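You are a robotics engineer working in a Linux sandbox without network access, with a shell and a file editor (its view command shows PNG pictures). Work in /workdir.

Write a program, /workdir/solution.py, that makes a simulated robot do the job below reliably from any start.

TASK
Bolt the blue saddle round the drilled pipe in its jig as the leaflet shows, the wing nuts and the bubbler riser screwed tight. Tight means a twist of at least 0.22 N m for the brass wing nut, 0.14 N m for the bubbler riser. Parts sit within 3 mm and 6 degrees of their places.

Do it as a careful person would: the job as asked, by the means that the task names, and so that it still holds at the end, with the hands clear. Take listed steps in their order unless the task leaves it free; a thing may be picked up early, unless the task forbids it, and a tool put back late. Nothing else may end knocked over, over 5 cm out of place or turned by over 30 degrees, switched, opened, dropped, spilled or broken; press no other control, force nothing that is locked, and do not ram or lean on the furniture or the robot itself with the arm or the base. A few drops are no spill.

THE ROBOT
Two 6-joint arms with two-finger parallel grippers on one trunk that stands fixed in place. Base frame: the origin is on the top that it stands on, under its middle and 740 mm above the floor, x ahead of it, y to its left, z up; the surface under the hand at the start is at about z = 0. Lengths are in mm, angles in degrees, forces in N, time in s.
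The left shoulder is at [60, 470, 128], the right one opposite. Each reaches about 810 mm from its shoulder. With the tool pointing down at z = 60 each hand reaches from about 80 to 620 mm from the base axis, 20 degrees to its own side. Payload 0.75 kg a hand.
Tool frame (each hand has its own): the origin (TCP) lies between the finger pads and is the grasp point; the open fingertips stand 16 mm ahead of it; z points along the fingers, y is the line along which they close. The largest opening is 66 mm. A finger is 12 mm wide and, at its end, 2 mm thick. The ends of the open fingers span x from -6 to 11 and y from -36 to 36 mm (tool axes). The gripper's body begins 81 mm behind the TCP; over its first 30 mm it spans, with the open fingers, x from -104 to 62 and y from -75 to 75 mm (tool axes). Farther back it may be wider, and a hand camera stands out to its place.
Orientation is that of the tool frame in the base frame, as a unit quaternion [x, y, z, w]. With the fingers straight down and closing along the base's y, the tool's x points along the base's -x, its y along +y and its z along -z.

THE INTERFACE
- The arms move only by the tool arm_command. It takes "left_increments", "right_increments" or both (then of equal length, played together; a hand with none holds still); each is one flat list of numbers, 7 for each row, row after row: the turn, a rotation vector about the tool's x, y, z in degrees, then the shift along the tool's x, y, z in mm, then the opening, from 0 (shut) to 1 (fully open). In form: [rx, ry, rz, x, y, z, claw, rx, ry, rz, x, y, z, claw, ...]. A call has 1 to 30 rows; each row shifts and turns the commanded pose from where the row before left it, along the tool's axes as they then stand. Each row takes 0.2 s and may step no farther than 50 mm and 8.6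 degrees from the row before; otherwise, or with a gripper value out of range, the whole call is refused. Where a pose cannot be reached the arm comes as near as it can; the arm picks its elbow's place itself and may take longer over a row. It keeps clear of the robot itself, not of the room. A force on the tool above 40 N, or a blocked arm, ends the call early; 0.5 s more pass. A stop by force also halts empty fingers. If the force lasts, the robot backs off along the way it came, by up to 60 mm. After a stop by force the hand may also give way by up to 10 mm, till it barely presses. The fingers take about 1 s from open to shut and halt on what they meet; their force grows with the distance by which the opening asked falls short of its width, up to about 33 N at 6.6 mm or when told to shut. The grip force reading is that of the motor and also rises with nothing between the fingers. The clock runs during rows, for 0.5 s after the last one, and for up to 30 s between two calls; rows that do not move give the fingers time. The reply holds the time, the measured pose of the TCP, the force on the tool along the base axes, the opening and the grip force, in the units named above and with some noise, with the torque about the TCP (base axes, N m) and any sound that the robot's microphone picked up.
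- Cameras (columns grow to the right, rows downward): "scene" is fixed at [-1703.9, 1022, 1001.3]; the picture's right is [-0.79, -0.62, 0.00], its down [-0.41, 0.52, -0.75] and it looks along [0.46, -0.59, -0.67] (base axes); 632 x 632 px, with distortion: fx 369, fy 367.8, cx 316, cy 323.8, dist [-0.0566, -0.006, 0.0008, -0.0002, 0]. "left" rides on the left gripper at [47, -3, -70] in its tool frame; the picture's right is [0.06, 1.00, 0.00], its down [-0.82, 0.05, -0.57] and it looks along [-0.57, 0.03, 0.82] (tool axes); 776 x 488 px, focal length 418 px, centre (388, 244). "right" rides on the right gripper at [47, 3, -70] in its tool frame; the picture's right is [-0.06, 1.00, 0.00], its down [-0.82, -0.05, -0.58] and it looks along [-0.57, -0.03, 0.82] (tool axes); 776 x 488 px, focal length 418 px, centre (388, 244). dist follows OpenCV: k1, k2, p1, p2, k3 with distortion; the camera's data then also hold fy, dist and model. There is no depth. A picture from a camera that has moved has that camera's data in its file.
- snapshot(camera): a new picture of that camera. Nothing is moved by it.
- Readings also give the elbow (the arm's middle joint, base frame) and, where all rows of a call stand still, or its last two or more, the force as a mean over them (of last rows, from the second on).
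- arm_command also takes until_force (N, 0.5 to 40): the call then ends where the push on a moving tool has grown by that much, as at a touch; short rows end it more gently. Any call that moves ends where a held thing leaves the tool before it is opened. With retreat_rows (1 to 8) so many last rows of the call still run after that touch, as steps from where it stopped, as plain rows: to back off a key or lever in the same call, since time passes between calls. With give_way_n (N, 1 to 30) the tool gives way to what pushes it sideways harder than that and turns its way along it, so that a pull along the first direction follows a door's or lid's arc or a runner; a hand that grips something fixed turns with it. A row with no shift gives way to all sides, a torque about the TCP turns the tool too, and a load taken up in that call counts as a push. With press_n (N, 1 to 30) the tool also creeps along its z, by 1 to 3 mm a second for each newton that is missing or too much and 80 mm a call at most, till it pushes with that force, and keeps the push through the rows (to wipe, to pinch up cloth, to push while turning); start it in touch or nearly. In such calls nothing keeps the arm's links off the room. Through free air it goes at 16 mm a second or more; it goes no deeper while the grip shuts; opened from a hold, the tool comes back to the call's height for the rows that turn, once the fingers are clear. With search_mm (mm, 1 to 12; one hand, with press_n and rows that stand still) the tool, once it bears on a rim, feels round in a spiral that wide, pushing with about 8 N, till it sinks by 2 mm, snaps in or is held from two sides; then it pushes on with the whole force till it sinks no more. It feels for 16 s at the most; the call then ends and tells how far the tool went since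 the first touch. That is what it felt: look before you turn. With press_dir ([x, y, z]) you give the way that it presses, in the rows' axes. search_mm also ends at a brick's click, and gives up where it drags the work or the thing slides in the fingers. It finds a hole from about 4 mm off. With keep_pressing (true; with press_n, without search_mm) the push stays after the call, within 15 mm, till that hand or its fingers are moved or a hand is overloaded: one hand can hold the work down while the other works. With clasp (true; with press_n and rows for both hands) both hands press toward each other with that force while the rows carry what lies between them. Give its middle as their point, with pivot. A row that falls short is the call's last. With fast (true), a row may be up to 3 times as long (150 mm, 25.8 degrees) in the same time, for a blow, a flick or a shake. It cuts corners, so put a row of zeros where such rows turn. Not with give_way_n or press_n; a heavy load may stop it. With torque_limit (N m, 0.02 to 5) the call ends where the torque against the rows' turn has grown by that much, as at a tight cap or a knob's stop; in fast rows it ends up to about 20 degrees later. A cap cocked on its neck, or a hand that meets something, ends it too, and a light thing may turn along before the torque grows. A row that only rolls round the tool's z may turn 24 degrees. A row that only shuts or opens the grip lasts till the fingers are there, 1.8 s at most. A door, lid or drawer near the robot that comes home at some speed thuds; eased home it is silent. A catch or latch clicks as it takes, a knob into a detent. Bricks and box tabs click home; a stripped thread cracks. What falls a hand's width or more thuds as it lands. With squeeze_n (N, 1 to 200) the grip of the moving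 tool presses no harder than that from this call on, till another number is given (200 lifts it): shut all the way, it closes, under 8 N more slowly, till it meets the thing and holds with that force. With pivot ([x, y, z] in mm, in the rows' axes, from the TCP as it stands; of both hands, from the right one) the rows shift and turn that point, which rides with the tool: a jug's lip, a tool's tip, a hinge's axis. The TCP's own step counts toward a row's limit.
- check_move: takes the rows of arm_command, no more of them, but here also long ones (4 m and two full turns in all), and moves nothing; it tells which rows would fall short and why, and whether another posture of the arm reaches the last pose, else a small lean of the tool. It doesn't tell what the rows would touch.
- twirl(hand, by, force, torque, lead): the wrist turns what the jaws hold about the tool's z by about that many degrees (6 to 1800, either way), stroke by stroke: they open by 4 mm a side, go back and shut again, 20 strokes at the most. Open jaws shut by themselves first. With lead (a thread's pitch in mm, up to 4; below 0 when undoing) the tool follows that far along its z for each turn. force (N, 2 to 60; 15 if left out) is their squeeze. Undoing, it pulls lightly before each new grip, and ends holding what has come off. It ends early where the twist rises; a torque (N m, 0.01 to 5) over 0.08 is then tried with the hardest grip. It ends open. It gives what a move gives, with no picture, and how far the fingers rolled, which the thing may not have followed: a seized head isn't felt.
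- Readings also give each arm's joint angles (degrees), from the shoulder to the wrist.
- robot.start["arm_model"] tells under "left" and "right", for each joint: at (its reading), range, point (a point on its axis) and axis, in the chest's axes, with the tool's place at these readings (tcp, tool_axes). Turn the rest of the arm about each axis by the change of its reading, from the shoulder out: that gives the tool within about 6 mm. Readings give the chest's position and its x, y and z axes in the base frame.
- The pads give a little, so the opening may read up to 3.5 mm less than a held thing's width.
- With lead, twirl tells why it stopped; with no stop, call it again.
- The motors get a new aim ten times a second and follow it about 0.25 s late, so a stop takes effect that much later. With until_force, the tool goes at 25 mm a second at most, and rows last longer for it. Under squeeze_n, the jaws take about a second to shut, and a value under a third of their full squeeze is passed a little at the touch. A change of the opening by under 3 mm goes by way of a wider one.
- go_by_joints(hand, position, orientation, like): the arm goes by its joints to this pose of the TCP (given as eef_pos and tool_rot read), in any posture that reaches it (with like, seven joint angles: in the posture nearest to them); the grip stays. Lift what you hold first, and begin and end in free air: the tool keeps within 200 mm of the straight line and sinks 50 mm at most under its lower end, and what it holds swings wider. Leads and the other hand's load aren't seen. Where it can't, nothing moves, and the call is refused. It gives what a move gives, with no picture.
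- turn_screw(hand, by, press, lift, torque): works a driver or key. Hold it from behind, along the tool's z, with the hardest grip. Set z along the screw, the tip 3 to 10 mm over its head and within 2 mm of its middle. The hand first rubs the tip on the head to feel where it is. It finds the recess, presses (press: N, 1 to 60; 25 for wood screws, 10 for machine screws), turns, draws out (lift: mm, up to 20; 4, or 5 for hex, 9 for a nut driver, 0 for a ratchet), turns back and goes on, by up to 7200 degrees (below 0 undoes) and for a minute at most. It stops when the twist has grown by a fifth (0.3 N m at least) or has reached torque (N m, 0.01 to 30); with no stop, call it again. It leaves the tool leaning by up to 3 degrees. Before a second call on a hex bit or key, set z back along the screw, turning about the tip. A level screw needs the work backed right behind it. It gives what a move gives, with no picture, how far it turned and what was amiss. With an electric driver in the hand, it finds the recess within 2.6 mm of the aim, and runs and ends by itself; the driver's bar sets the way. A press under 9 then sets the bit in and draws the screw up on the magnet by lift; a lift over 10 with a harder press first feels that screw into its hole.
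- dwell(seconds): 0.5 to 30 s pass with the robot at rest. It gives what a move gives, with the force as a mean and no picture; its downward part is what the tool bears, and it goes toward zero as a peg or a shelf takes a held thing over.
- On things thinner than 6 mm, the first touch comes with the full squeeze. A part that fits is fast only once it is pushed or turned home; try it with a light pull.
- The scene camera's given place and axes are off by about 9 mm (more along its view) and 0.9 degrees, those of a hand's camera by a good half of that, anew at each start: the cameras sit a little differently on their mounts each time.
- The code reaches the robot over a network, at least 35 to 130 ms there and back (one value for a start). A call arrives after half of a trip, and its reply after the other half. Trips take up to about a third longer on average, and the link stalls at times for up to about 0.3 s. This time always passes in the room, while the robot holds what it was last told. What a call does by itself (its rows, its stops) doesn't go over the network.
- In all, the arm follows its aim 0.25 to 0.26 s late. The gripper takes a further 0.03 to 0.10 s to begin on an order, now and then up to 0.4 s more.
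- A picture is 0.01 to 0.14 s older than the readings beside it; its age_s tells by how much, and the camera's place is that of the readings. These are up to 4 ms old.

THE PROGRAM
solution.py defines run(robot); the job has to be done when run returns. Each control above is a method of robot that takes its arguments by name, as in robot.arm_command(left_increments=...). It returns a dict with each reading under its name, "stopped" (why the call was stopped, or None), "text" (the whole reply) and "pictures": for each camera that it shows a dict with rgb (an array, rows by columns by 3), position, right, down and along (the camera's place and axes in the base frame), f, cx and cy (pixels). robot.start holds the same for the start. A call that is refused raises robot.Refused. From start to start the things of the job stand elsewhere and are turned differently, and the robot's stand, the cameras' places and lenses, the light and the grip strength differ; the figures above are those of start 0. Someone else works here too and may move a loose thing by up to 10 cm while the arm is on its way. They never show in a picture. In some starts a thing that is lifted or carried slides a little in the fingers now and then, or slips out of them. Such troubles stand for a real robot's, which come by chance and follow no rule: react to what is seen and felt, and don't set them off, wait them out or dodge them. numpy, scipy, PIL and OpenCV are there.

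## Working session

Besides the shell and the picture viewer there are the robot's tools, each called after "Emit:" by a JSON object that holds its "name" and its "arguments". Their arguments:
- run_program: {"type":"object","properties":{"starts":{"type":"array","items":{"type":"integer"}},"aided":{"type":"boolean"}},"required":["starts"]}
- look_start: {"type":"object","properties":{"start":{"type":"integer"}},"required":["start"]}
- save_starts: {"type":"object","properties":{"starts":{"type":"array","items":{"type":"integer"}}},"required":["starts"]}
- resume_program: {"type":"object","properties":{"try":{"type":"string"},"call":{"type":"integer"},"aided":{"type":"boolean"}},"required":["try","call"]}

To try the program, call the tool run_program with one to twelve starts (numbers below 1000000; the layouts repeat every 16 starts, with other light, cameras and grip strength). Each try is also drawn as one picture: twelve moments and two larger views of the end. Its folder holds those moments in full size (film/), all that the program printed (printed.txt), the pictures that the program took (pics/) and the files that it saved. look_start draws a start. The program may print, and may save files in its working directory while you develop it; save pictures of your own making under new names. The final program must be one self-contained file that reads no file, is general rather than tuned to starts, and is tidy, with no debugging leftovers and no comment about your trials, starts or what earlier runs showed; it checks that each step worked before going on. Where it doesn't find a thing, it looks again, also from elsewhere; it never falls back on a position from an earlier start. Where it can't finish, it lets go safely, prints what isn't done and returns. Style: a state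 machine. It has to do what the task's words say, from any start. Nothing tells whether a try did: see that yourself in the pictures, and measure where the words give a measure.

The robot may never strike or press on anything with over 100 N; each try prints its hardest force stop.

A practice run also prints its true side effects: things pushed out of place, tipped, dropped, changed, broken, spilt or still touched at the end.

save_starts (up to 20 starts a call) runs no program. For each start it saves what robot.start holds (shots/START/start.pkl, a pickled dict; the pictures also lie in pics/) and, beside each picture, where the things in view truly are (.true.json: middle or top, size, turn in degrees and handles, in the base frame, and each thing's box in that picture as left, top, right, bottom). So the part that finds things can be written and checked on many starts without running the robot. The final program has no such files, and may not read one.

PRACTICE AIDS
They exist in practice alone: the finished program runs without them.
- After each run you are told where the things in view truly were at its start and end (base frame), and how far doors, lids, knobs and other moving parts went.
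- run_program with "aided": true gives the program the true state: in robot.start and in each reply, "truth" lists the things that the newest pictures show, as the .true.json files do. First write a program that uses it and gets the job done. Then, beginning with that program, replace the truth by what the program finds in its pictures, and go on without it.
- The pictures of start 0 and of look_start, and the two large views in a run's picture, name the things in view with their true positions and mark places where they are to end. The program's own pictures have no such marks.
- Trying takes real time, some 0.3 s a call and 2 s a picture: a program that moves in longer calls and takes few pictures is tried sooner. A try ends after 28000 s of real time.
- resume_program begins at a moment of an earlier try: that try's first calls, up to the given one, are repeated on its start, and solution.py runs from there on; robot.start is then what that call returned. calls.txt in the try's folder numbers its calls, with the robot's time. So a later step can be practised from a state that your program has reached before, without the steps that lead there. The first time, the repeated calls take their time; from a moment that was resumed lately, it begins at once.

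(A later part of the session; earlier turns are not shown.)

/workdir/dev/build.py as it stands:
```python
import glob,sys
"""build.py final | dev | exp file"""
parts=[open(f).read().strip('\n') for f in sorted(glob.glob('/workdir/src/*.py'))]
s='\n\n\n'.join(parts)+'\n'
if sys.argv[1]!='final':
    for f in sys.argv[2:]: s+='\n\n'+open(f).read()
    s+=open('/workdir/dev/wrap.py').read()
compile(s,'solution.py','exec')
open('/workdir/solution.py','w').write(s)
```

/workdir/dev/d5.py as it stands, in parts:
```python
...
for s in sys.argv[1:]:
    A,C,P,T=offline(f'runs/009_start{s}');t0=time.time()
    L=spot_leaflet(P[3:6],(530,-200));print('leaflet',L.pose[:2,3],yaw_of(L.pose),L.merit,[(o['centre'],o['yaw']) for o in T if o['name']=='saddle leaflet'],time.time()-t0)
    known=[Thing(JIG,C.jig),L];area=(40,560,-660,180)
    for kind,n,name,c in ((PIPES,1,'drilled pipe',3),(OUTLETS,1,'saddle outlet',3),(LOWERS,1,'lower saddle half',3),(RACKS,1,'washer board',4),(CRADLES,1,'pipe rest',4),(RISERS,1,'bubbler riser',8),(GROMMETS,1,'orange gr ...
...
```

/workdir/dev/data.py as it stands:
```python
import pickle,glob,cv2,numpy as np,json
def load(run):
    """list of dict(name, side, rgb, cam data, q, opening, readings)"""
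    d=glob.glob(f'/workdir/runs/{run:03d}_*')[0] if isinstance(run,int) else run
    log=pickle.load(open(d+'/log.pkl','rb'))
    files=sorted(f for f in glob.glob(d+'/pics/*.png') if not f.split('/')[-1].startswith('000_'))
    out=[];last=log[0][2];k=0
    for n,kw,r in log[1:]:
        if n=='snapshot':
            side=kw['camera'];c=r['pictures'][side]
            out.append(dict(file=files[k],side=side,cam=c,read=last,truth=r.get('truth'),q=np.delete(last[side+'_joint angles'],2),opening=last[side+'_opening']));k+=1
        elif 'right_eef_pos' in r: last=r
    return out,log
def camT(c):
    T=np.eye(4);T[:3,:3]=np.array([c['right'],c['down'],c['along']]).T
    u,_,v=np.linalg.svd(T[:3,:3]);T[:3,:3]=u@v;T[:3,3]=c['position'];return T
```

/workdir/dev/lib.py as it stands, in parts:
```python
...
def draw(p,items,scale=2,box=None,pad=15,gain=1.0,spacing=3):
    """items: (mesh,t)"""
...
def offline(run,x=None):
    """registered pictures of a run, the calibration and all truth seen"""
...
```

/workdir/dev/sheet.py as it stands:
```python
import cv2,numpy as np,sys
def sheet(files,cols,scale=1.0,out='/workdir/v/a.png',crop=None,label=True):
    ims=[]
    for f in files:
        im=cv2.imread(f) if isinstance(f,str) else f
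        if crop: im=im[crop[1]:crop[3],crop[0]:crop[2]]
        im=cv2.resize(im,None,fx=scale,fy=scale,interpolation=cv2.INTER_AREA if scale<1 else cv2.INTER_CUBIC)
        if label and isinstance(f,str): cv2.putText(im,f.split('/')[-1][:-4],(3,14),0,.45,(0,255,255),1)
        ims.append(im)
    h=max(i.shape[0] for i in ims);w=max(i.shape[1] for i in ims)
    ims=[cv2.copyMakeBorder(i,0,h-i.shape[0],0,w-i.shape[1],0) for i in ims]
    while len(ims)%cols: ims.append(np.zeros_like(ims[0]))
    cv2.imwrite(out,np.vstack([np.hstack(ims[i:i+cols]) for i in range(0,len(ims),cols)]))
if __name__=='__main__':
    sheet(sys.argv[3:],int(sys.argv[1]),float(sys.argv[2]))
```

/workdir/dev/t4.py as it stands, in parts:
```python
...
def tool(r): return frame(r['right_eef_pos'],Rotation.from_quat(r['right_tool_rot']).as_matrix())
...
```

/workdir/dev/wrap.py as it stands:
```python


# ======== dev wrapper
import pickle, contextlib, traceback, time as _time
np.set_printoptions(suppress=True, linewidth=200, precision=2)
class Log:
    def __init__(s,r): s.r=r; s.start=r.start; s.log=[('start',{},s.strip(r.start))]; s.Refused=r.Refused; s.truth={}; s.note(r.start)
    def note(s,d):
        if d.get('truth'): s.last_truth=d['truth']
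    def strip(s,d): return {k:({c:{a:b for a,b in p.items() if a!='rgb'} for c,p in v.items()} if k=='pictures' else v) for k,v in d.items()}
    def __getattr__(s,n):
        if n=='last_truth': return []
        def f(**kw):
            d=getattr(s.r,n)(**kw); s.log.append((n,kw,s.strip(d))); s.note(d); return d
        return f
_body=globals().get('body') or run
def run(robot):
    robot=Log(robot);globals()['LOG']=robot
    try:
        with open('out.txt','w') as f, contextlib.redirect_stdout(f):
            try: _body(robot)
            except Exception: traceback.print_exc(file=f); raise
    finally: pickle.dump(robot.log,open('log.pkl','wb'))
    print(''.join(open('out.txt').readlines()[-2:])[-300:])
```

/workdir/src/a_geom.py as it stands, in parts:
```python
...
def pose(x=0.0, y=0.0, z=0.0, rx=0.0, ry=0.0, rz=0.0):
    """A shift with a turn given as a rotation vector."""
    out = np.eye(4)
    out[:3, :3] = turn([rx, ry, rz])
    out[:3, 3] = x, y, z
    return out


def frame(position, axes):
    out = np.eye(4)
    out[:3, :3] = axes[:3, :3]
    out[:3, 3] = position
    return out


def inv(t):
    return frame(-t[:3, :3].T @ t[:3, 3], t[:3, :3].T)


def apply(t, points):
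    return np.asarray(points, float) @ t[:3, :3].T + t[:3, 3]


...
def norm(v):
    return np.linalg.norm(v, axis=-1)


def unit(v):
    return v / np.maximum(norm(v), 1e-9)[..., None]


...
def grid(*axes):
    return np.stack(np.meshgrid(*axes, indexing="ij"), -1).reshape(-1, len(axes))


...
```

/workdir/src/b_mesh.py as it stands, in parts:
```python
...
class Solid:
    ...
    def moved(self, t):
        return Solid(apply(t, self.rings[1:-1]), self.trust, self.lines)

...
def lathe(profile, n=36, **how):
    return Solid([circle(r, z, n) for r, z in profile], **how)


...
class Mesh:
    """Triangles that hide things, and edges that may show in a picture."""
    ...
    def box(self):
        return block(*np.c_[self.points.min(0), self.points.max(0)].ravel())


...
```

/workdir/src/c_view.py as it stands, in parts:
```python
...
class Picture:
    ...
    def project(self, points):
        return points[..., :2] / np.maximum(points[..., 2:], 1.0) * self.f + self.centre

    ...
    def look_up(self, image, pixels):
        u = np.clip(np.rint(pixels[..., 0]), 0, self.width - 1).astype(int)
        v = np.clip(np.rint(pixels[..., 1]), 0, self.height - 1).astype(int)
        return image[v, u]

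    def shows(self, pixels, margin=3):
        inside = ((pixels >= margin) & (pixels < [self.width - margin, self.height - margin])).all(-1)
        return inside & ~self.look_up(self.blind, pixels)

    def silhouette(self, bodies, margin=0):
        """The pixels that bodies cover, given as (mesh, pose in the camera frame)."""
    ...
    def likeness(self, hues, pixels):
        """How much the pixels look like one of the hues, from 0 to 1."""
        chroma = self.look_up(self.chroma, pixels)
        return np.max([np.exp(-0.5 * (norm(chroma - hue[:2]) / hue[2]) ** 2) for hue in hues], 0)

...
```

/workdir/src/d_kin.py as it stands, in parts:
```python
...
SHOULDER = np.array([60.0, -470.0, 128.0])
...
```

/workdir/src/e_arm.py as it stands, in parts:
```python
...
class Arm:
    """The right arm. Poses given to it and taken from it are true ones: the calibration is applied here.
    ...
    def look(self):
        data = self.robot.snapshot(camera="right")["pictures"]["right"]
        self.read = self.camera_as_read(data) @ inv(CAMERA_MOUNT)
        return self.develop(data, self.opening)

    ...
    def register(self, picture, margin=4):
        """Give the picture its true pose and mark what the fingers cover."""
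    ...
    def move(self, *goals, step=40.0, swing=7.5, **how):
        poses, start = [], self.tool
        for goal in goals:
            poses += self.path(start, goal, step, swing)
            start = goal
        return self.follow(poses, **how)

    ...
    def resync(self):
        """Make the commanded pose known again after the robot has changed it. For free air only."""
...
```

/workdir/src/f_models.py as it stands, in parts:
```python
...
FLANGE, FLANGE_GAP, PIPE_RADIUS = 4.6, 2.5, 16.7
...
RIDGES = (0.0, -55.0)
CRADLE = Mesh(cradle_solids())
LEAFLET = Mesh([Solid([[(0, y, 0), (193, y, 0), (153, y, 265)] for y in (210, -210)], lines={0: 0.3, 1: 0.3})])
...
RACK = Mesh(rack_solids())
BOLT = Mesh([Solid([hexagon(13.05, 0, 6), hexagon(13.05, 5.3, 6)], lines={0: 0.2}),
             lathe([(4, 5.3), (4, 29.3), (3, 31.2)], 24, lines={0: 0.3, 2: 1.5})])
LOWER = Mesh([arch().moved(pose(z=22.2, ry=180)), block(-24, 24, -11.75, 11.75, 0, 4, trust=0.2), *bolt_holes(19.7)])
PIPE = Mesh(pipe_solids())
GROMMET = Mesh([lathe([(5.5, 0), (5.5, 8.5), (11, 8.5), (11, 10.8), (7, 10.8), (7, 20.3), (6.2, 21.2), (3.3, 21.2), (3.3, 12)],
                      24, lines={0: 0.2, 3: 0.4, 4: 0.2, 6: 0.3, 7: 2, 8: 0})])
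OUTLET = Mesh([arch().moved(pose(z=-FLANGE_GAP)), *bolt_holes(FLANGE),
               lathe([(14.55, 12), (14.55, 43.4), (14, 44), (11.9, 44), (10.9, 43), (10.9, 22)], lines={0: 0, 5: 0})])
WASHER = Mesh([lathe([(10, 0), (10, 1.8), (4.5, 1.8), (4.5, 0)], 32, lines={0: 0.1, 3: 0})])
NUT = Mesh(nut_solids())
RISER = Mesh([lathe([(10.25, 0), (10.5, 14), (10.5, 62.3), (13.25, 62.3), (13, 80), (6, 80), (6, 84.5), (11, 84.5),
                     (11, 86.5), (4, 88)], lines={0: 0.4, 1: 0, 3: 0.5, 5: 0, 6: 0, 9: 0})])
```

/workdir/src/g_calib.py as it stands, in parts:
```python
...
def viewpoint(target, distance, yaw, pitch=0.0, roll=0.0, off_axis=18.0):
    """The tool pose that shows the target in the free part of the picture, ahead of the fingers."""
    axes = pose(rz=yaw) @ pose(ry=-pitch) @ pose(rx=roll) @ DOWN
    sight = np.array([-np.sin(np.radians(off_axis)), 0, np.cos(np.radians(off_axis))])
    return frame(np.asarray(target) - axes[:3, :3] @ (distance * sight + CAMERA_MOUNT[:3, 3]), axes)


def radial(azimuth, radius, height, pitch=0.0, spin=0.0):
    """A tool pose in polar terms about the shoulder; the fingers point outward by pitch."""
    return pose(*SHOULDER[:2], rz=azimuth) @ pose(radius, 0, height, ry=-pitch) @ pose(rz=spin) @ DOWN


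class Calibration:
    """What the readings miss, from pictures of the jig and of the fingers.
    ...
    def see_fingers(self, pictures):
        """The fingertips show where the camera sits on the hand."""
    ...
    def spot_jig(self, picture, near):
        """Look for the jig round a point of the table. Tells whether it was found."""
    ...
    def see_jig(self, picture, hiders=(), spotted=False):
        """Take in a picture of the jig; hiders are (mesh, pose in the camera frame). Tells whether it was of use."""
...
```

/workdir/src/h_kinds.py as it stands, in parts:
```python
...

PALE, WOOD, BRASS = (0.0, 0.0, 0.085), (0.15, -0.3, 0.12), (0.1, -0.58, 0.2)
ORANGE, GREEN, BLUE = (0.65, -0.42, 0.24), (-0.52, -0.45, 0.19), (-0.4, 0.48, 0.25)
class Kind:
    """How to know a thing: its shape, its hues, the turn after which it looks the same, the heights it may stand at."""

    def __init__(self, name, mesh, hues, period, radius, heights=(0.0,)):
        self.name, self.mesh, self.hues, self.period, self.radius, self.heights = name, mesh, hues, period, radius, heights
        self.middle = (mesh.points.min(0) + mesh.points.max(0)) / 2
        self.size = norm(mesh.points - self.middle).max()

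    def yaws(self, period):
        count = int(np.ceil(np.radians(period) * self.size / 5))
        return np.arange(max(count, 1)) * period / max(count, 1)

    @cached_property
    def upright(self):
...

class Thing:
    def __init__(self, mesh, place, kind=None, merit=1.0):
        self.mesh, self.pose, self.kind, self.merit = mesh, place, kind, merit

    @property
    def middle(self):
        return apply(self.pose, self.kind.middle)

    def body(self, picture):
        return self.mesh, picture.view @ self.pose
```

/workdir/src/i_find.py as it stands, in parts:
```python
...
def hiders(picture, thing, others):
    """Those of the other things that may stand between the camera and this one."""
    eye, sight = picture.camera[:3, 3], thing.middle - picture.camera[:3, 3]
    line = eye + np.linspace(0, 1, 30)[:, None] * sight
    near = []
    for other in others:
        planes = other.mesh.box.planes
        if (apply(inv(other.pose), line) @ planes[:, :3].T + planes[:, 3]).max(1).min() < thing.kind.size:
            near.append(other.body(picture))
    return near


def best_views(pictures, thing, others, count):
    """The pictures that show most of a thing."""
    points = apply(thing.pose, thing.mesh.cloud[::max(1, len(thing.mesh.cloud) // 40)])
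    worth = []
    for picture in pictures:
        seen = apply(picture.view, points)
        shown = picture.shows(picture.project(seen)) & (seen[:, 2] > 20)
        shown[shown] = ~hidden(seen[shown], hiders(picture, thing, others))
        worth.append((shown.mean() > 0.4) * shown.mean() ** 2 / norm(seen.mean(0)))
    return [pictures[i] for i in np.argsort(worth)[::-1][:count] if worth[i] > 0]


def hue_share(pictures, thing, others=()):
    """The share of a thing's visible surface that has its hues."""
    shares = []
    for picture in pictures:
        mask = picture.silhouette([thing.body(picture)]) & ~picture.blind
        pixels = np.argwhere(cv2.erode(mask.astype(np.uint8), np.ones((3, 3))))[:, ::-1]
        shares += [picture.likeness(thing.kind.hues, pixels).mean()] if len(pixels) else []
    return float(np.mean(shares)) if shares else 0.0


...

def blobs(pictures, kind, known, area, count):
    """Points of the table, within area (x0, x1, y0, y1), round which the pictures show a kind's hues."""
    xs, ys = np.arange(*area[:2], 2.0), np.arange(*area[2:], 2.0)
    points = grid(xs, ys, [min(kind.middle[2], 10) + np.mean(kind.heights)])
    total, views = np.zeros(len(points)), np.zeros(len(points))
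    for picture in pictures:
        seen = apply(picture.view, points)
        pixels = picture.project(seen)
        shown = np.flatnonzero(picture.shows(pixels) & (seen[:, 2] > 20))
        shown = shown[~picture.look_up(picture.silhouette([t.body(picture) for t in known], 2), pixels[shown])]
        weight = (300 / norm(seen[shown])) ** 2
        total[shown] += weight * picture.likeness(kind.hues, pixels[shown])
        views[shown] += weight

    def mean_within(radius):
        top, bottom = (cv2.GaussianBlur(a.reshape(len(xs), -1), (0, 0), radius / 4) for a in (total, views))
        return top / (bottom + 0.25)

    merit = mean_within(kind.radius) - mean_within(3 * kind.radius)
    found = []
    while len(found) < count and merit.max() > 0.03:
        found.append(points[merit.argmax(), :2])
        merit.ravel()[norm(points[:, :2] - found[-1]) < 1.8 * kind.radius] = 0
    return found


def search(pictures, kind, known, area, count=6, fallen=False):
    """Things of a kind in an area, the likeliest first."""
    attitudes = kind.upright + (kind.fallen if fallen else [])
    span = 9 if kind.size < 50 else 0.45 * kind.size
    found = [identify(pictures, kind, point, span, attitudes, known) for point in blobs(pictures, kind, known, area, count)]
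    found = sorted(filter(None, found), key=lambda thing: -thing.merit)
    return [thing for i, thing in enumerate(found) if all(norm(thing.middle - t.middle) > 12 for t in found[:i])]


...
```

```bash
cd /workdir; cat > dev/common.py <<'E'
def park_left(robot):
    r=robot.start;sh=SHOULDER*[1,-1,1]
    if r['left_eef_pos'][1]<400:
        T=frame(r['left_eef_pos'],Rotation.from_quat(r['left_tool_rot']).as_matrix());rows=[];c=T
        for g in (np.r_[sh[:2]+380*unit(T[:2,3]-sh[:2]),290],np.r_[sh[:2]+[340,0],290]):
            n=int(norm(g-c[:3,3])/45)+1;d=c[:3,:3].T@(g-c[:3,3])/n;rows+=[0,0,0,*map(float,d),1]*n;c=frame(g,c)
        print(robot.arm_command(left_increments=rows)['left_eef_pos'])
SURVEY=[(50,190,330,-8,0),(80,210,310,0,0),(78,340,310,0,0),(60,440,310,15,0),(38,380,310,0,0),(40,380,310,0,90),(10,380,310,0,90),(-20,320,310,0,90),(-30,200,310,0,90),(25,200,310,0,40),(0,300,310,0,-40),(-5,440,310,15,-160),(50,380,310,0,-160)]
TOUR=[(-110,0,0,200),(-60,15,-10,220),(10,25,15,280),(45,-15,0,230),(80,-5,-20,170),(110,15,0,220),(170,0,10,200)]
E
cat > dev/x4.py <<'E'
def body(robot):
    park_left(robot)
    A=Arm(robot);A.resync();C=Calibration(A);P=[]
    A.move(frame([*A.tool[:2,3],320],A.tool))
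    for v in SURVEY:
        print(A.move(radial(*v),hold=1));P.append(A.look())
    f=C.see_fingers([P[0],P[9]]);print('fingers',f.x,f.support)
    print(C.spot_jig(P[0],[290,-190]),C.support,C.x)
    for p in P[1:]:
        A.register(p);ok=C.see_jig(p);print(ok,round(C.support,2),C.x)
    for yaw,pitch,roll,d in TOUR:
        A.move(viewpoint(apply(C.jig,[0,0,30]),d,yaw,pitch,roll),claw=66,hold=1);p=A.look();ok=C.see_jig(p);print(ok,round(C.support,2),C.x)
    pickle.dump(C.x,open('cal.pkl','wb'));print('.');print('.')
E
python3 dev/build.py exp dev/common.py dev/x4.py
```

```text
(no output)
```

Emit:
{"name": "run_program", "arguments": {"starts": [2,5,9,13], "aided": true}}

```text
start 2: the program ran to its end; ended at 62 s after 43 calls; force stops 0; side effects: none; picture: runs/010_start2/film.png
truly, at the start (base frame, mm): lower saddle half middle [182.0, 92.0, 10.0], turned 134.0 degrees; drilled pipe middle [429.0, -124.0, 25.0], turned -97.0 degrees; orange grommet middle [422.0, 98.0, 19.0], turned -56.0 degrees; saddle outlet middle [140.0, -306.0, 22.0], turned 106.0 degrees; saddle bolt middle [384.0, 16.0, 15.0], turned -9.0 degrees; saddle washer middle [283.0, 115.0, 17.0], turned -92.0 degrees; saddle bolt middle [450.0, -326.0, 15.0], turned 166.0 degrees; saddle washer middle [338.0, 113.0, 17.0], turned -92.0 degrees; brass wing nut middle [498.0, -419.0, 12.0], turned -3.0 degrees; brass wing nut middle [358.0, -414.0, 12.0], turned 123.0 degrees; bubbler riser middle [228.0, -453.0, 44.0], turned -104.0 degrees; washer board middle [338.0, 113.0, 8.0], turned -92.0 degrees; pipe rest middle [428.0, -124.0, 11.0], turned -97.0 degrees; new diaphragm middle [270.0, 245.0, 16.0], turned -90.0 degrees; tray middle [380.0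, 225.0, 12.0], turned -90.0 degrees; test gauge middle [245.0, -600.0, 44.0], turned -90.0 degrees
truly, at the end (base frame, mm): lower saddle half middle [182.0, 92.0, 10.0], turned 134.0 degrees; drilled pipe middle [429.0, -124.0, 25.0], turned -97.0 degrees; orange grommet middle [422.0, 98.0, 19.0], turned -56.0 degrees; saddle outlet middle [140.0, -306.0, 22.0], turned 106.0 degrees; saddle bolt middle [384.0, 16.0, 15.0], turned -9.0 degrees; saddle washer middle [283.0, 115.0, 17.0], turned -92.0 degrees; saddle washer middle [338.0, 113.0, 17.0], turned -92.0 degrees; bubbler riser middle [228.0, -453.0, 44.0], turned -104.0 degrees; pipe rest middle [428.0, -124.0, 11.0], turned -97.0 degrees; saddle leaflet middle [608.0, -163.0, 133.0], turned -90.0 degrees; valve leaflet middle [629.0, 460.0, 133.0], turned -90.0 degrees; torn diaphragm middle [440.0, 330.0, 16.0], turned -90.0 degrees; green valve bonnet middle [350.0, 650.0, 29.0], turned -90.0 degrees; washer board middle [338.0, 113.0, 8.0], turned -92.0 degrees; tray middle [380.0, 225.0, 12.0], turned -90.0 degrees; new diaphragm middle [270.0, 245.0, 16.0], turned -90.0 degrees
.
.

start 5: the program ran to its end; ended at 56 s after 42 calls; force stops 0; side effects: none; picture: runs/010_start5/film.png
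truly, at the start (base frame, mm): lower saddle half middle [160.0, -40.0, 10.0], turned 0.0 degrees; drilled pipe middle [420.0, -96.0, 25.0], turned -91.0 degrees; saddle outlet middle [109.0, -263.0, 22.0], turned 24.0 degrees; brass wing nut middle [374.0, -227.0, 12.0], turned 98.0 degrees; brass wing nut middle [344.0, -354.0, 12.0], turned -157.0 degrees; bubbler riser middle [450.0, -431.0, 44.0], turned 168.0 degrees; torn diaphragm middle [440.0, 330.0, 16.0], turned -90.0 degrees; green valve bonnet middle [350.0, 650.0, 29.0], turned -90.0 degrees; valve leaflet middle [629.0, 460.0, 133.0], turned -90.0 degrees; tray middle [380.0, 225.0, 12.0], turned -90.0 degrees; new diaphragm middle [270.0, 245.0, 16.0], turned -90.0 degrees; saddle leaflet middle [578.0, -156.0, 133.0], turned -90.0 degrees; pipe rest middle [419.0, -96.0, 11.0], turned -91.0 degrees; washer board middle [340.0, 104.0, 8.0], turned -93.0 degrees; test gauge middle [245.0, -600.0, 44.0], turned -90.0 degrees
truly, at the end (base frame, mm): lower saddle half middle [160.0, -40.0, 10.0], turned 0.0 degrees; drilled pipe middle [420.0, -96.0, 25.0], turned -91.0 degrees; saddle outlet middle [109.0, -263.0, 22.0], turned 24.0 degrees; saddle bolt middle [180.0, -181.0, 15.0], turned -105.0 degrees; bubbler riser middle [450.0, -431.0, 44.0], turned 168.0 degrees; pipe rest middle [419.0, -96.0, 11.0], turned -91.0 degrees; torn diaphragm middle [440.0, 330.0, 16.0], turned -90.0 degrees; green valve bonnet middle [350.0, 650.0, 29.0], turned -90.0 degrees; valve leaflet middle [629.0, 460.0, 133.0], turned -90.0 degrees; saddle leaflet middle [578.0, -156.0, 133.0], turned -90.0 degrees; washer board middle [340.0, 104.0, 8.0], turned -93.0 degrees; tray middle [380.0, 225.0, 12.0],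 turned -90.0 degrees; new diaphragm middle [270.0, 245.0, 16.0], turned -90.0 degrees; test gauge middle [245.0, -600.0, 44.0], turned -90.0 degrees
.
.

start 9: the program ran to its end; ended at 57 s after 42 calls; force stops 0; side effects: none; picture: runs/010_start9/film.png
truly, at the start (base frame, mm): lower saddle half middle [175.0, -68.0, 10.0], turned 18.0 degrees; drilled pipe middle [437.0, -463.0, 17.0], turned -79.0 degrees; saddle outlet middle [76.0, -314.0, 22.0], turned 13.0 degrees; bubbler riser middle [260.0, -335.0, 44.0], turned -7.0 degrees; valve leaflet middle [629.0, 460.0, 133.0], turned -90.0 degrees; torn diaphragm middle [440.0, 330.0, 16.0], turned -90.0 degrees; test gauge middle [245.0, -600.0, 44.0], turned -90.0 degrees; green valve bonnet middle [350.0, 650.0, 29.0], turned -90.0 degrees; tray middle [380.0, 225.0, 12.0], turned -90.0 degrees; new diaphragm middle [270.0, 245.0, 16.0], turned -90.0 degrees; pipe rest middle [425.0, -190.0, 11.0], turned -90.0 degrees; pump parts board middle [160.0, -600.0, 10.0], turned -90.0 degrees; pump leaflet middle [459.0, -835.0, 133.0], turned -90.0 degrees
truly, at the end (base frame, mm): lower saddle half middle [175.0, -68.0, 10.0], turned 18.0 degrees; drilled pipe middle [437.0, -463.0, 17.0], turned -79.0 degrees; saddle outlet middle [76.0, -314.0, 22.0], turned 13.0 degrees; brass wing nut middle [203.0, -428.0, 12.0], turned -9.0 degrees; bubbler riser middle [260.0, -335.0, 44.0], turned -7.0 degrees; pipe rest middle [425.0, -190.0, 11.0], turned -90.0 degrees; washer board middle [357.0, 74.0, 8.0], turned -75.0 degrees; valve leaflet middle [629.0, 460.0, 133.0], turned -90.0 degrees; torn diaphragm middle [440.0, 330.0, 16.0], turned -90.0 degrees; saddle leaflet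 middle [622.0, -88.0, 133.0], turned -90.0 degrees; green valve bonnet middle [350.0, 650.0, 29.0], turned -90.0 degrees; tray middle [380.0, 225.0, 12.0], turned -90.0 degrees; new diaphragm middle [270.0, 245.0, 16.0], turned -90.0 degrees; test gauge middle [245.0, -600.0, 44.0], turned -90.0 degrees
.
.

start 13: the program ran to its end; ended at 60 s after 42 calls; force stops 0; side effects: none; picture: runs/010_start13/film.png
truly, at the start (base frame, mm): lower saddle half middle [128.0, -268.0, 10.0], turned -168.0 degrees; drilled pipe middle [408.0, -306.0, 25.0], turned -90.0 degrees; saddle outlet middle [406.0, -535.0, 22.0], turned -118.0 degrees; saddle bolt middle [376.0, -136.0, 15.0], turned -160.0 degrees; saddle washer middle [395.0, 3.0, 17.0], turned -94.0 degrees; saddle bolt middle [369.0, -84.0, 15.0], turned -154.0 degrees; brass wing nut middle [304.0, -465.0, 12.0], turned -24.0 degrees; brass wing nut middle [473.0, -436.0, 12.0], turned -158.0 degrees; bubbler riser middle [200.0, -535.0, 44.0], turned 116.0 degrees; green valve bonnet middle [350.0, 550.0, 29.0], turned -90.0 degrees; valve leaflet middle [629.0, 360.0, 133.0], turned -90.0 degrees; torn diaphragm middle [440.0, 230.0, 16.0], turned -90.0 degrees; pipe rest middle [406.0, -306.0, 11.0], turned -90.0 degrees; tray middle [380.0, 125.0, 12.0], turned -90.0 degrees; new diaphragm middle [270.0, 145.0, 16.0], turned -90.0 degrees; saddle leaflet middle [612.0, -326.0, 133.0], turned -90.0 degrees
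truly, at the end (base frame, mm): lower saddle half middle [128.0, -268.0, 10.0], turned -168.0 degrees; drilled pipe middle [408.0, -306.0, 25.0], turned -90.0 degrees; saddle outlet middle [406.0, -535.0, 22.0], turned -118.0 degrees; saddle bolt middle [376.0, -136.0, 15.0], turned -160.0 degrees; brass wing nut middle [304.0, -465.0, 12.0], turned -24.0 degrees; bubbler riser middle [200.0, -535.0, 44.0], turned 116.0 degrees; pipe rest middle [406.0, -306.0, 11.0], turned -90.0 degrees; green valve bonnet middle [350.0, 550.0, 29.0], turned -90.0 degrees; valve leaflet middle [629.0, 360.0, 133.0], turned -90.0 degrees; saddle leaflet middle [612.0, -326.0, 133.0], turned -90.0 degrees; torn diaphragm middle [440.0, 230.0, 16.0], turned -90.0 degrees; washer board middle [449.0, -1.0, 8.0], turned -94.0 degrees; tray middle [380.0, 125.0, 12.0], turned -90.0 degrees; new diaphragm middle [270.0, 145.0, 16.0], turned -90.0 degrees; test gauge middle [245.0, -700.0, 44.0], turned -90.0 degrees
.
.
```

```bash
cd /workdir; mkdir -p keep; for s in 2 5 9 13; do cp -r runs/010_start$s keep/; rm -rf keep/010_start$s/film; mv keep/010_start$s/pics keep/010_start$s/shots; done; sed -i "s#files=sorted(f for f in glob.glob(d+'/pics/\*.png')#files=sorted(f for f in glob.glob(d+'/pics/*.png')+glob.glob(d+'/shots/*.png')#" dev/data.py; tail -n 9 runs/010_start2/out.txt | cut -c1-160; grep -c False runs/010_start*/out.txt; head -3 runs/010_start2/out.txt
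python3 - <<'E'
p='src/h_kinds.py';s=open(p).read()
s=s.replace('''    """How to know a thing: its shape, its hues, the turn after which it looks the same, the heights it may stand at."""

    def __init__(self, name, mesh, hues, period, radius, heights=(0.0,)):
        self.name, self.mesh, self.hues, self.period, self.radius, self.heights = name, mesh, hues, period, radius, heights
''','''    """How to know a thing: its shape, its hues by height, the turn after which it looks the same,
    the radius of the blob that it makes, and the heights at which it may stand."""

    def __init__(self, name, mesh, hues, period, radius, heights=(0.0,)):
        self.name, self.mesh, self.hues, self.period, self.radius, self.heights = name, mesh, hues, period, radius, heights
''')
a=s.index('BOLTS = ');b=s.index('class Thing')
s=s[:a]+'''BOLTS = Kind("bolt", BOLT, {8: PALE}, 60, 7)
LOWERS = Kind("lower saddle half", LOWER, {15: BLUE}, 180, 45)
PIPES = Kind("pipe", PIPE, {25: PALE}, 180, 90, (PIPE_RADIUS, 25.0))
GROMMETS = Kind("grommet", GROMMET, {13: ORANGE}, 0, 9, (0.0, 8.0))
OUTLETS = Kind("saddle outlet", OUTLET, {12: BLUE}, 180, 45)
WASHERS = Kind("washer", WASHER, {1: PALE, 17: PALE}, 0, 9, (0.0, 16.0))
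NUTS = Kind("wing nut", NUT, {10: BRASS}, 180, 9)
RISERS = Kind("bubbler riser", RISER, {15: BLACK, 78: GREEN}, 0, 12)
RACKS = Kind("washer board", RACK, {8: WOOD}, 360, 70)
CRADLES = Kind("pipe rest", CRADLE, {10: WOOD}, 180, 90)


'''+s[b:]
s=s.replace("PALE, WOOD, BRASS = (0.0, 0.0, 0.085), ","PALE, BLACK, WOOD, BRASS = (0.0, 0.0, 0.085), (-0.04, -0.02, 0.08), ")
s=s.replace('''    def body(self, picture):''','''    def distance(self, points):
        """How far points lie outside its box."""
        planes = self.mesh.box.planes
        return (apply(inv(self.pose), points) @ planes[:, :3].T + planes[:, 3]).max(-1)

    def body(self, picture):''')
open(p,'w').write(s)
p='src/i_find.py';s=open(p).read()
a=s.index('    near = []');b=s.index('def best_views')
s=s[:a]+'''    return [other.body(picture) for other in others if other.distance(line).min() < thing.kind.size]


'''+s[b:]
s=s.replace("picture.likeness(thing.kind.hues, pixels)","picture.likeness(thing.kind.hues.values(), pixels)")
a=s.index('def blobs');b=s.index('def search')
s=s[:a]+'''def blobs(pictures, kind, known, area, count):
    """Points of the table, within area (x0, x1, y0, y1), round which the pictures show a kind's hues."""
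    step = max(2.0, kind.radius / 10)
    xs, ys = np.arange(*area[:2], step), np.arange(*area[2:], step)
    points = grid(xs, ys)
    sums = np.zeros((len(kind.hues), 2, len(points)))
    for picture in pictures:
        taken = picture.silhouette([thing.body(picture) for thing in known], 3)
        for (total, views), (height, hue) in zip(sums, kind.hues.items()):
            seen = apply(picture.view, np.c_[points, np.full(len(points), height)])
            pixels = picture.project(seen)
            shown = np.flatnonzero(picture.shows(pixels) & (seen[:, 2] > 20) & ~picture.look_up(taken, pixels))
            weight = (300 / norm(seen[shown])) ** 2
            total[shown] += weight * picture.likeness([hue], pixels[shown])
            views[shown] += weight

    def share(layer, radius):
        total, views = (cv2.GaussianBlur(a.reshape(len(xs), -1), (0, 0), radius / 2 / step).ravel() for a in layer)
        return total / (views + 0.25)

    merit = np.max([share(layer, kind.radius) - share(layer, 3 * kind.radius) for layer in sums], 0)
    for thing in known:
        if thing.mesh is LEAFLET:
            merit[thing.distance(np.c_[points, np.ones(len(points))]) < 14] = 0
    found = []
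    while len(found) < count and merit.max() > 0.02:
        found.append(points[merit.argmax()])
        merit[norm(points - found[-1]) < min(1.8 * kind.radius, 60)] = 0
    return found


'''+s[b:]
open(p,'w').write(s)
E
sed -i "s#runs/009_start#keep/010_start#; s#P\[3:6\]#P[3:8]#" dev/d5.py; sed -i '/^for k in/d' dev/d5.py; python3 dev/d5.py 2 5 9 13
```

```text
True 0.9 [  -0.52    0.22    3.07   -0.68   -0.78    1.97    0.07   -0.11    0.05    0.49    0.32    0.74   -0.05    0.28  296.08 -181.28    1.01]
True 0.88 [  -0.56    0.22    3.06   -0.66   -0.76    1.98    0.14   -0.06    0.06    0.5     0.32    0.39   -0.03    0.27  296.02 -181.42    0.99]
True 0.83 [  -0.54    0.35    3.02   -0.77   -0.69    2.09    0.08   -0.12    0.05    0.52    0.29    0.91   -0.      0.26  296.26 -181.66    0.93]
True 0.92 [  -0.55    0.32    3.03   -0.74   -0.72    2.      0.14   -0.13    0.06    0.51    0.32    0.72   -0.01    0.28  296.16 -181.63    0.93]
True 0.84 [  -0.55    0.32    3.03   -0.74   -0.74    1.94    0.15   -0.12    0.06    0.52    0.33    1.04   -0.03    0.32  296.06 -181.68    0.93]
True 0.92 [  -0.55    0.31    3.03   -0.74   -0.74    1.94    0.18   -0.09    0.07    0.52    0.34    1.16   -0.03    0.33  296.03 -181.69    0.93]
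True 0.83 [  -0.54    0.32    3.03   -0.75   -0.73    1.97    0.18   -0.05    0.07    0.52    0.33    1.32   -0.04    0.33  296.03 -181.67    0.93]
.
.
runs/010_start13/out.txt:2
runs/010_start2/out.txt:3
runs/010_start5/out.txt:3
runs/010_start9/out.txt:3
[393.7, 474.2, 285.6]
True
True
leaflet [ 509. -152.] 1.5000000000000002 1.4177562 [([608.0, -163.0, 133.0], -90.0)] 5.45137095451355
pipe               4.9s [xx 457,-628 m0.41 s0.41 h0.87] [xx 14,-470 m0.22 s0.22 h0.82] [xx 140,-430 m0.21 s0.21 h0.56]
saddle outlet      2.5s [OK 138,-300 m0.84 s0.84 h0.68] [xx 201,131 m0.22 s0.22 h0.60] [xx 176,109 m0.22 s0.22 h0.68]
lower saddle half  1.4s [OK 173,99 m0.80 s0.80 h0.86] [xx 222,149 m0.29 s0.34 h0.37] [xx 150,68 m0.25 s0.25 h0.49]
washer board       3.6s [OK 329,122 m0.88 s0.88 h0.72] [xx 368,121 m0.52 s0.52 h0.57] [xx 252,-625 m0.35 s0.40 h0.39]
pipe rest          1.4s [xx 202,-549 m0.29 s0.32 h0.40] [xx 202,-570 m0.26 s0.26 h0.52] [xx 247,-662 m0.19 s0.25 h0.30]
bubbler riser      2.0s [OK 229,-446 m0.75 s0.75 h0.76] [xx 34,-2 m0.27 s0.27 h0.66] [xx 423,-204 m0.17 s0.17 h0.55]
grommet            2.6s [OK 413,108 m0.79 s0.79 h0.88] [OK 419,118 m0.63 s0.63 h0.84] [xx 82,-586 m0.25 s0.41 h0.20]
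wing nut           3.4s [OK 498,-407 m0.77 s0.77 h0.70] [OK 358,-404 m0.76 s0.76 h0.71] [xx 250,-599 m0.27 s0.27 h0.46] [xx 248,-586 m0.25 s0.30 h0.37]
bolt               3.2s [OK 448,-316 m0.81 s0.81 h0.63] [OK 377,25 m0.79 s0.79 h0.63] [xx 379,-656 m0.48 s0.48 h0.78] [xx 115,-568 m0.26 s0.26 h0.58]
washer             2.0s [OK 329,122 m0.83 s0.83 h0.81] [OK 274,124 m0.77 s0.77 h0.77] [xx 371,-666 m0.52 s0.52 h0.66] [OK 276,135 m0.39 s0.52 h0.30]
leaflet [ 485. -160.] -1.5000000000000002 1.2470671 [([578.0, -156.0, 133.0], -90.0)] 0.9530298709869385
pipe               2.4s [xx 124,-556 m0.26 s0.26 h0.45] [xx 148,-409 m0.21 s0.21 h0.62] [xx 18,-446 m0.17 s0.17 h0.85]
saddle outlet      2.1s [OK 111,-264 m0.87 s0.87 h0.82] [xx 164,-15 m0.26 s0.26 h0.68] [xx 164,-37 m0.23 s0.23 h0.68]
lower saddle half  0.9s [OK 163,-41 m0.91 s0.91 h0.80] [xx 164,-5 m0.40 s0.40 h0.54] [xx 164,-79 m0.27 s0.27 h0.46]
washer board       2.6s [OK 345,102 m0.91 s0.91 h0.70] [xx 189,-576 m0.43 s0.50 h0.38] [xx 247,-638 m0.35 s0.44 h0.32]
pipe rest          1.4s [xx 199,-580 m0.30 s0.35 h0.37] [xx 220,-558 m0.19 s0.28 h0.25] [xx 199,-645 m0.17 s0.29 h0.20]
bubbler riser      1.6s [OK 450,-435 m0.76 s0.76 h0.84] [xx 40,20 m0.32 s0.32 h0.58] [xx 370,-637 m0.30 s0.30 h0.52]
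grommet            1.4s [OK 437,98 m0.42 s0.42 h0.74] [xx 75,-600 m0.34 s0.53 h0.23] [xx 349,164 m0.30 s0.36 h0.36]
wing nut           1.6s [OK 345,-358 m0.88 s0.88 h0.64] [OK 375,-231 m0.80 s0.80 h0.47] [xx 126,-627 m0.32 s0.46 h0.27] [xx 245,-609 m0.31 s0.33 h0.44]
bolt               1.9s [OK 182,-183 m0.81 s0.81 h0.85] [OK 296,42 m0.76 s0.76 h0.74] [xx 365,-632 m0.33 s0.33 h0.68] [xx 428,-197 m0.33 s0.33 h0.80]
washer             2.5s [OK 345,102 m0.83 s0.83 h0.62] [OK 290,106 m0.80 s0.80 h0.65] [xx 369,-633 m0.35 s0.35 h0.73] [xx 414,-191 m0.33 s0.33 h0.87]
leaflet [524. -88.] 0.0 1.644093 [([622.0, -88.0, 133.0], -90.0)] 1.083538293838501
pipe               2.8s [xx 18,-439 m0.17 s0.17 h0.83] [xx 131,-508 m0.16 s0.16 h0.50] [xx 109,-385 m0.15 s0.15 h0.56]
saddle outlet      1.8s [OK 72,-314 m0.70 s0.70 h0.84] [xx 159,-30 m0.24 s0.24 h0.63] [xx 172,-62 m0.20 s0.20 h0.80]
lower saddle half  1.1s [OK 172,-68 m0.84 s0.84 h0.86] [xx 162,-32 m0.22 s0.22 h0.61] [xx 193,-134 m0.20 s0.26 h0.32]
washer board       2.6s [OK 354,73 m0.79 s0.79 h0.82] [xx 185,-576 m0.49 s0.49 h0.72]
pipe rest          1.4s [xx 96,-643 m0.29 s0.32 h0.41] [xx 195,-576 m0.27 s0.27 h0.79] [xx 217,-543 m0.16 s0.24 h0.24]
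bubbler riser      1.4s [OK 256,-336 m0.69 s0.69 h0.80] [xx 365,-635 m0.23 s0.24 h0.45] [xx 37,-14 m0.17 s0.17 h0.74]
grommet            1.3s [OK 101,33 m0.79 s0.79 h0.88] [xx 65,-605 m0.42 s0.42 h0.81] [xx 72,-597 m0.40 s0.40 h0.82]
wing nut           2.0s [OK 198,-429 m0.79 s0.79 h0.70] [OK 318,-480 m0.73 s0.73 h0.70] [xx 403,-133 m0.17 s0.24 h0.26] [xx 422,-235 m0.12 s0.16 h0.28]
bolt               2.0s [OK 483,-44 m0.82 s0.82 h0.83] [OK 409,-86 m0.79 s0.79 h0.84] [xx 182,-627 m0.34 s0.34 h0.67] [xx 181,-574 m0.34 s0.39 h0.38]
washer             1.6s [OK 301,60 m0.84 s0.84 h0.67] [OK 354,73 m0.78 s0.78 h0.61] [xx 126,-572 m0.44 s0.45 h0.45] [xx 177,-572 m0.36 s0.36 h0.56]
leaflet [ 512. -312.] 1.5000000000000002 0.7654633 [([612.0, -326.0, 133.0], -90.0)] 1.2641115188598633
pipe               3.1s [xx 144,-430 m0.19 s0.19 h0.58] [xx 48,-482 m0.16 s0.16 h0.66] [xx 91,-421 m0.13 s0.13 h0.81]
saddle outlet      1.7s [OK 403,-526 m0.79 s0.79 h0.74] [xx 128,-295 m0.27 s0.27 h0.46] [xx 271,186 m0.11 s0.20 h0.15]
lower saddle half  0.9s [OK 120,-263 m0.82 s0.82 h0.75] [xx 111,-228 m0.39 s0.40 h0.45] [xx 276,170 m0.11 s0.21 h0.14]
washer board       2.6s [OK 437,9 m0.85 s0.85 h0.79] [xx 425,10 m0.56 s0.56 h0.67] [xx 471,7 m0.52 s0.52 h0.67]
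pipe rest          2.4s [xx 174,-651 m0.28 s0.30 h0.41] [xx 200,-651 m0.28 s0.33 h0.36] [xx 250,-650 m0.12 s0.18 h0.24]
bubbler riser      2.0s [OK 198,-530 m0.83 s0.83 h0.66] [xx 522,168 m0.25 s0.25 h0.70] [xx 269,-668 m0.15 s0.22 h0.26]
grommet            1.8s [OK 137,115 m0.79 s0.79 h0.69] [xx 329,87 m0.34 s0.37 h0.41] [xx 403,86 m0.25 s0.31 h0.33]
wing nut           2.3s [OK 300,-458 m0.76 s0.76 h0.68] [OK 469,-425 m0.74 s0.74 h0.80] [xx 380,-238 m0.23 s0.27 h0.37] [xx 76,-632 m0.22 s0.34 h0.23]
bolt               2.0s [OK 366,-127 m0.74 s0.74 h0.74] [OK 358,-76 m0.69 s0.69 h0.68] [xx 526,162 m0.32 s0.32 h0.80] [xx 238,149 m0.25 s0.33 h0.30]
washer             1.9s [OK 437,9 m0.82 s0.82 h0.80] [OK 382,12 m0.78 s0.78 h0.67] [xx 440,20 m0.46 s0.48 h0.43] [xx 528,172 m0.40 s0.40 h0.96]
```

```bash
cd /workdir; cat > dev/d6.py <<'E'
from lib import *
A,C,P,T=offline('keep/010_start9')
B=Mesh([lathe([(105,0),(105,20),(76,20),(76,75),(60,75),(60,160)],16).moved(pose(*SHOULDER[:2])),lathe([(50,0),(50,60),(30,60),(30,600)],16)])
ims=[draw(P[i],[(B,P[i].view)],1,gain=1.3,spacing=5) for i in (8,1,12)]
ims.append(cv2.resize(cv2.imread('shots/9/pics/000_scene.png')[190:330,330:553],(776,488),interpolation=cv2.INTER_CUBIC))
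sheet(ims,2,0.9)
E
python3 dev/d6.py
```

```text
(no output)
```

View /workdir/v/a.png

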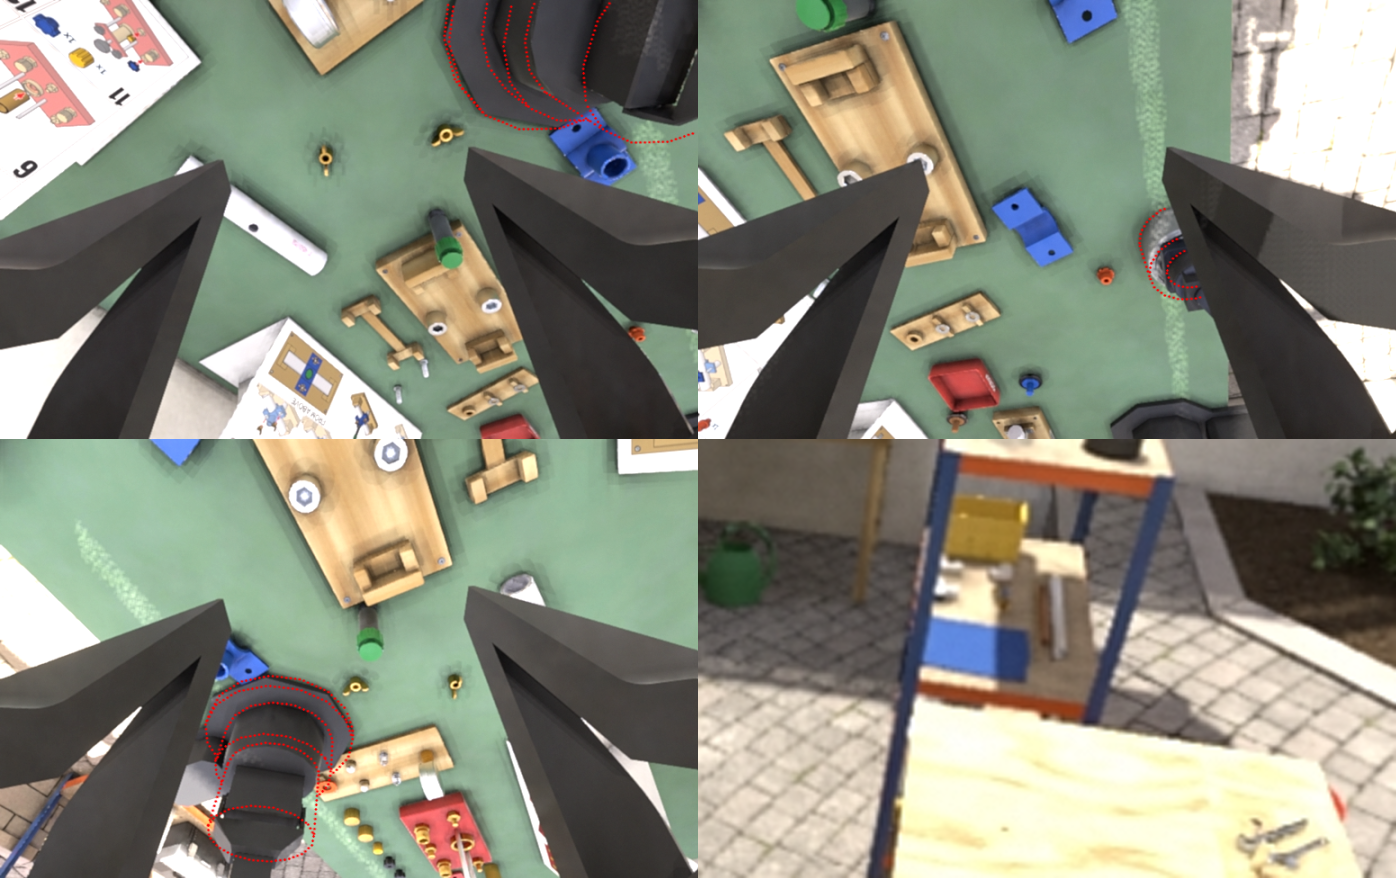

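```bash
cd /workdir; python3 - <<'E'
p='src/f_models.py';s=open(p).read()
s=s.replace('''CRADLE = Mesh(''','''TURRET = Mesh([lathe([(108, 0), (108, 20), (76, 20), (76, 75), (58, 75), (58, 160)], 16)])
MAST = Mesh([lathe([(55, 0), (55, 60), (40, 60), (40, 560)], 16)])
CRADLE = Mesh(''');open(p,'w').write(s)
E
sed -i 's/known=\[Thing(JIG,C.jig),L\]/known=[Thing(JIG,C.jig),L,Thing(TURRET,pose(*SHOULDER[:2])),Thing(MAST,pose())]/; s/drilled pipe.,3/drilled pipe'"'"',4/' dev/d5.py; python3 dev/d5.py 2 5 9 13 | grep -E "^pipe|grommet"
```

```text
pipe               4.1s [OK 423,-114 m0.87 s0.87 h0.86] [xx 457,-628 m0.41 s0.41 h0.87] [xx 433,-628 m0.33 s0.33 h0.79]
pipe rest          1.1s [xx 202,-549 m0.32 s0.36 h0.40] [xx 203,-571 m0.26 s0.26 h0.52] [xx 203,-637 m0.19 s0.27 h0.26]
grommet            1.6s [OK 413,108 m0.79 s0.79 h0.88] [OK 419,118 m0.63 s0.63 h0.84] [xx 333,175 m0.18 s0.28 h0.23]
pipe               4.0s [OK 423,-100 m0.93 s0.93 h0.95] [xx 480,-643 m0.35 s0.35 h0.78] [xx 447,-642 m0.35 s0.35 h0.85]
pipe rest          1.5s [xx 199,-599 m0.26 s0.33 h0.33] [xx 200,-554 m0.24 s0.30 h0.33] [xx 199,-581 m0.19 s0.25 h0.30]
grommet            1.1s [OK 437,98 m0.42 s0.42 h0.74] [xx 77,-596 m0.35 s0.46 h0.31] [xx 349,164 m0.30 s0.36 h0.36]
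pipe               3.2s [OK 433,-465 m0.96 s0.96 h0.86] [xx 458,-642 m0.35 s0.35 h0.84] [xx 439,-642 m0.32 s0.32 h0.79]
pipe rest          1.1s [xx 196,-557 m0.35 s0.35 h0.70] [xx 163,-557 m0.30 s0.30 h0.59] [xx 195,-643 m0.28 s0.28 h0.53]
grommet            0.9s [OK 101,33 m0.79 s0.79 h0.88] [xx 73,-599 m0.42 s0.42 h0.81]
pipe               4.6s [OK 401,-296 m0.74 s0.74 h0.88] [xx 400,-253 m0.60 s0.60 h0.78] [OK 401,-323 m0.54 s0.54 h0.86]
pipe rest          1.1s [xx 174,-651 m0.28 s0.30 h0.41] [xx 200,-651 m0.28 s0.33 h0.36] [xx 89,-643 m0.15 s0.22 h0.26]
grommet            1.4s [OK 137,115 m0.79 s0.79 h0.69] [xx 329,87 m0.34 s0.37 h0.41] [xx 403,86 m0.25 s0.31 h0.33]
```

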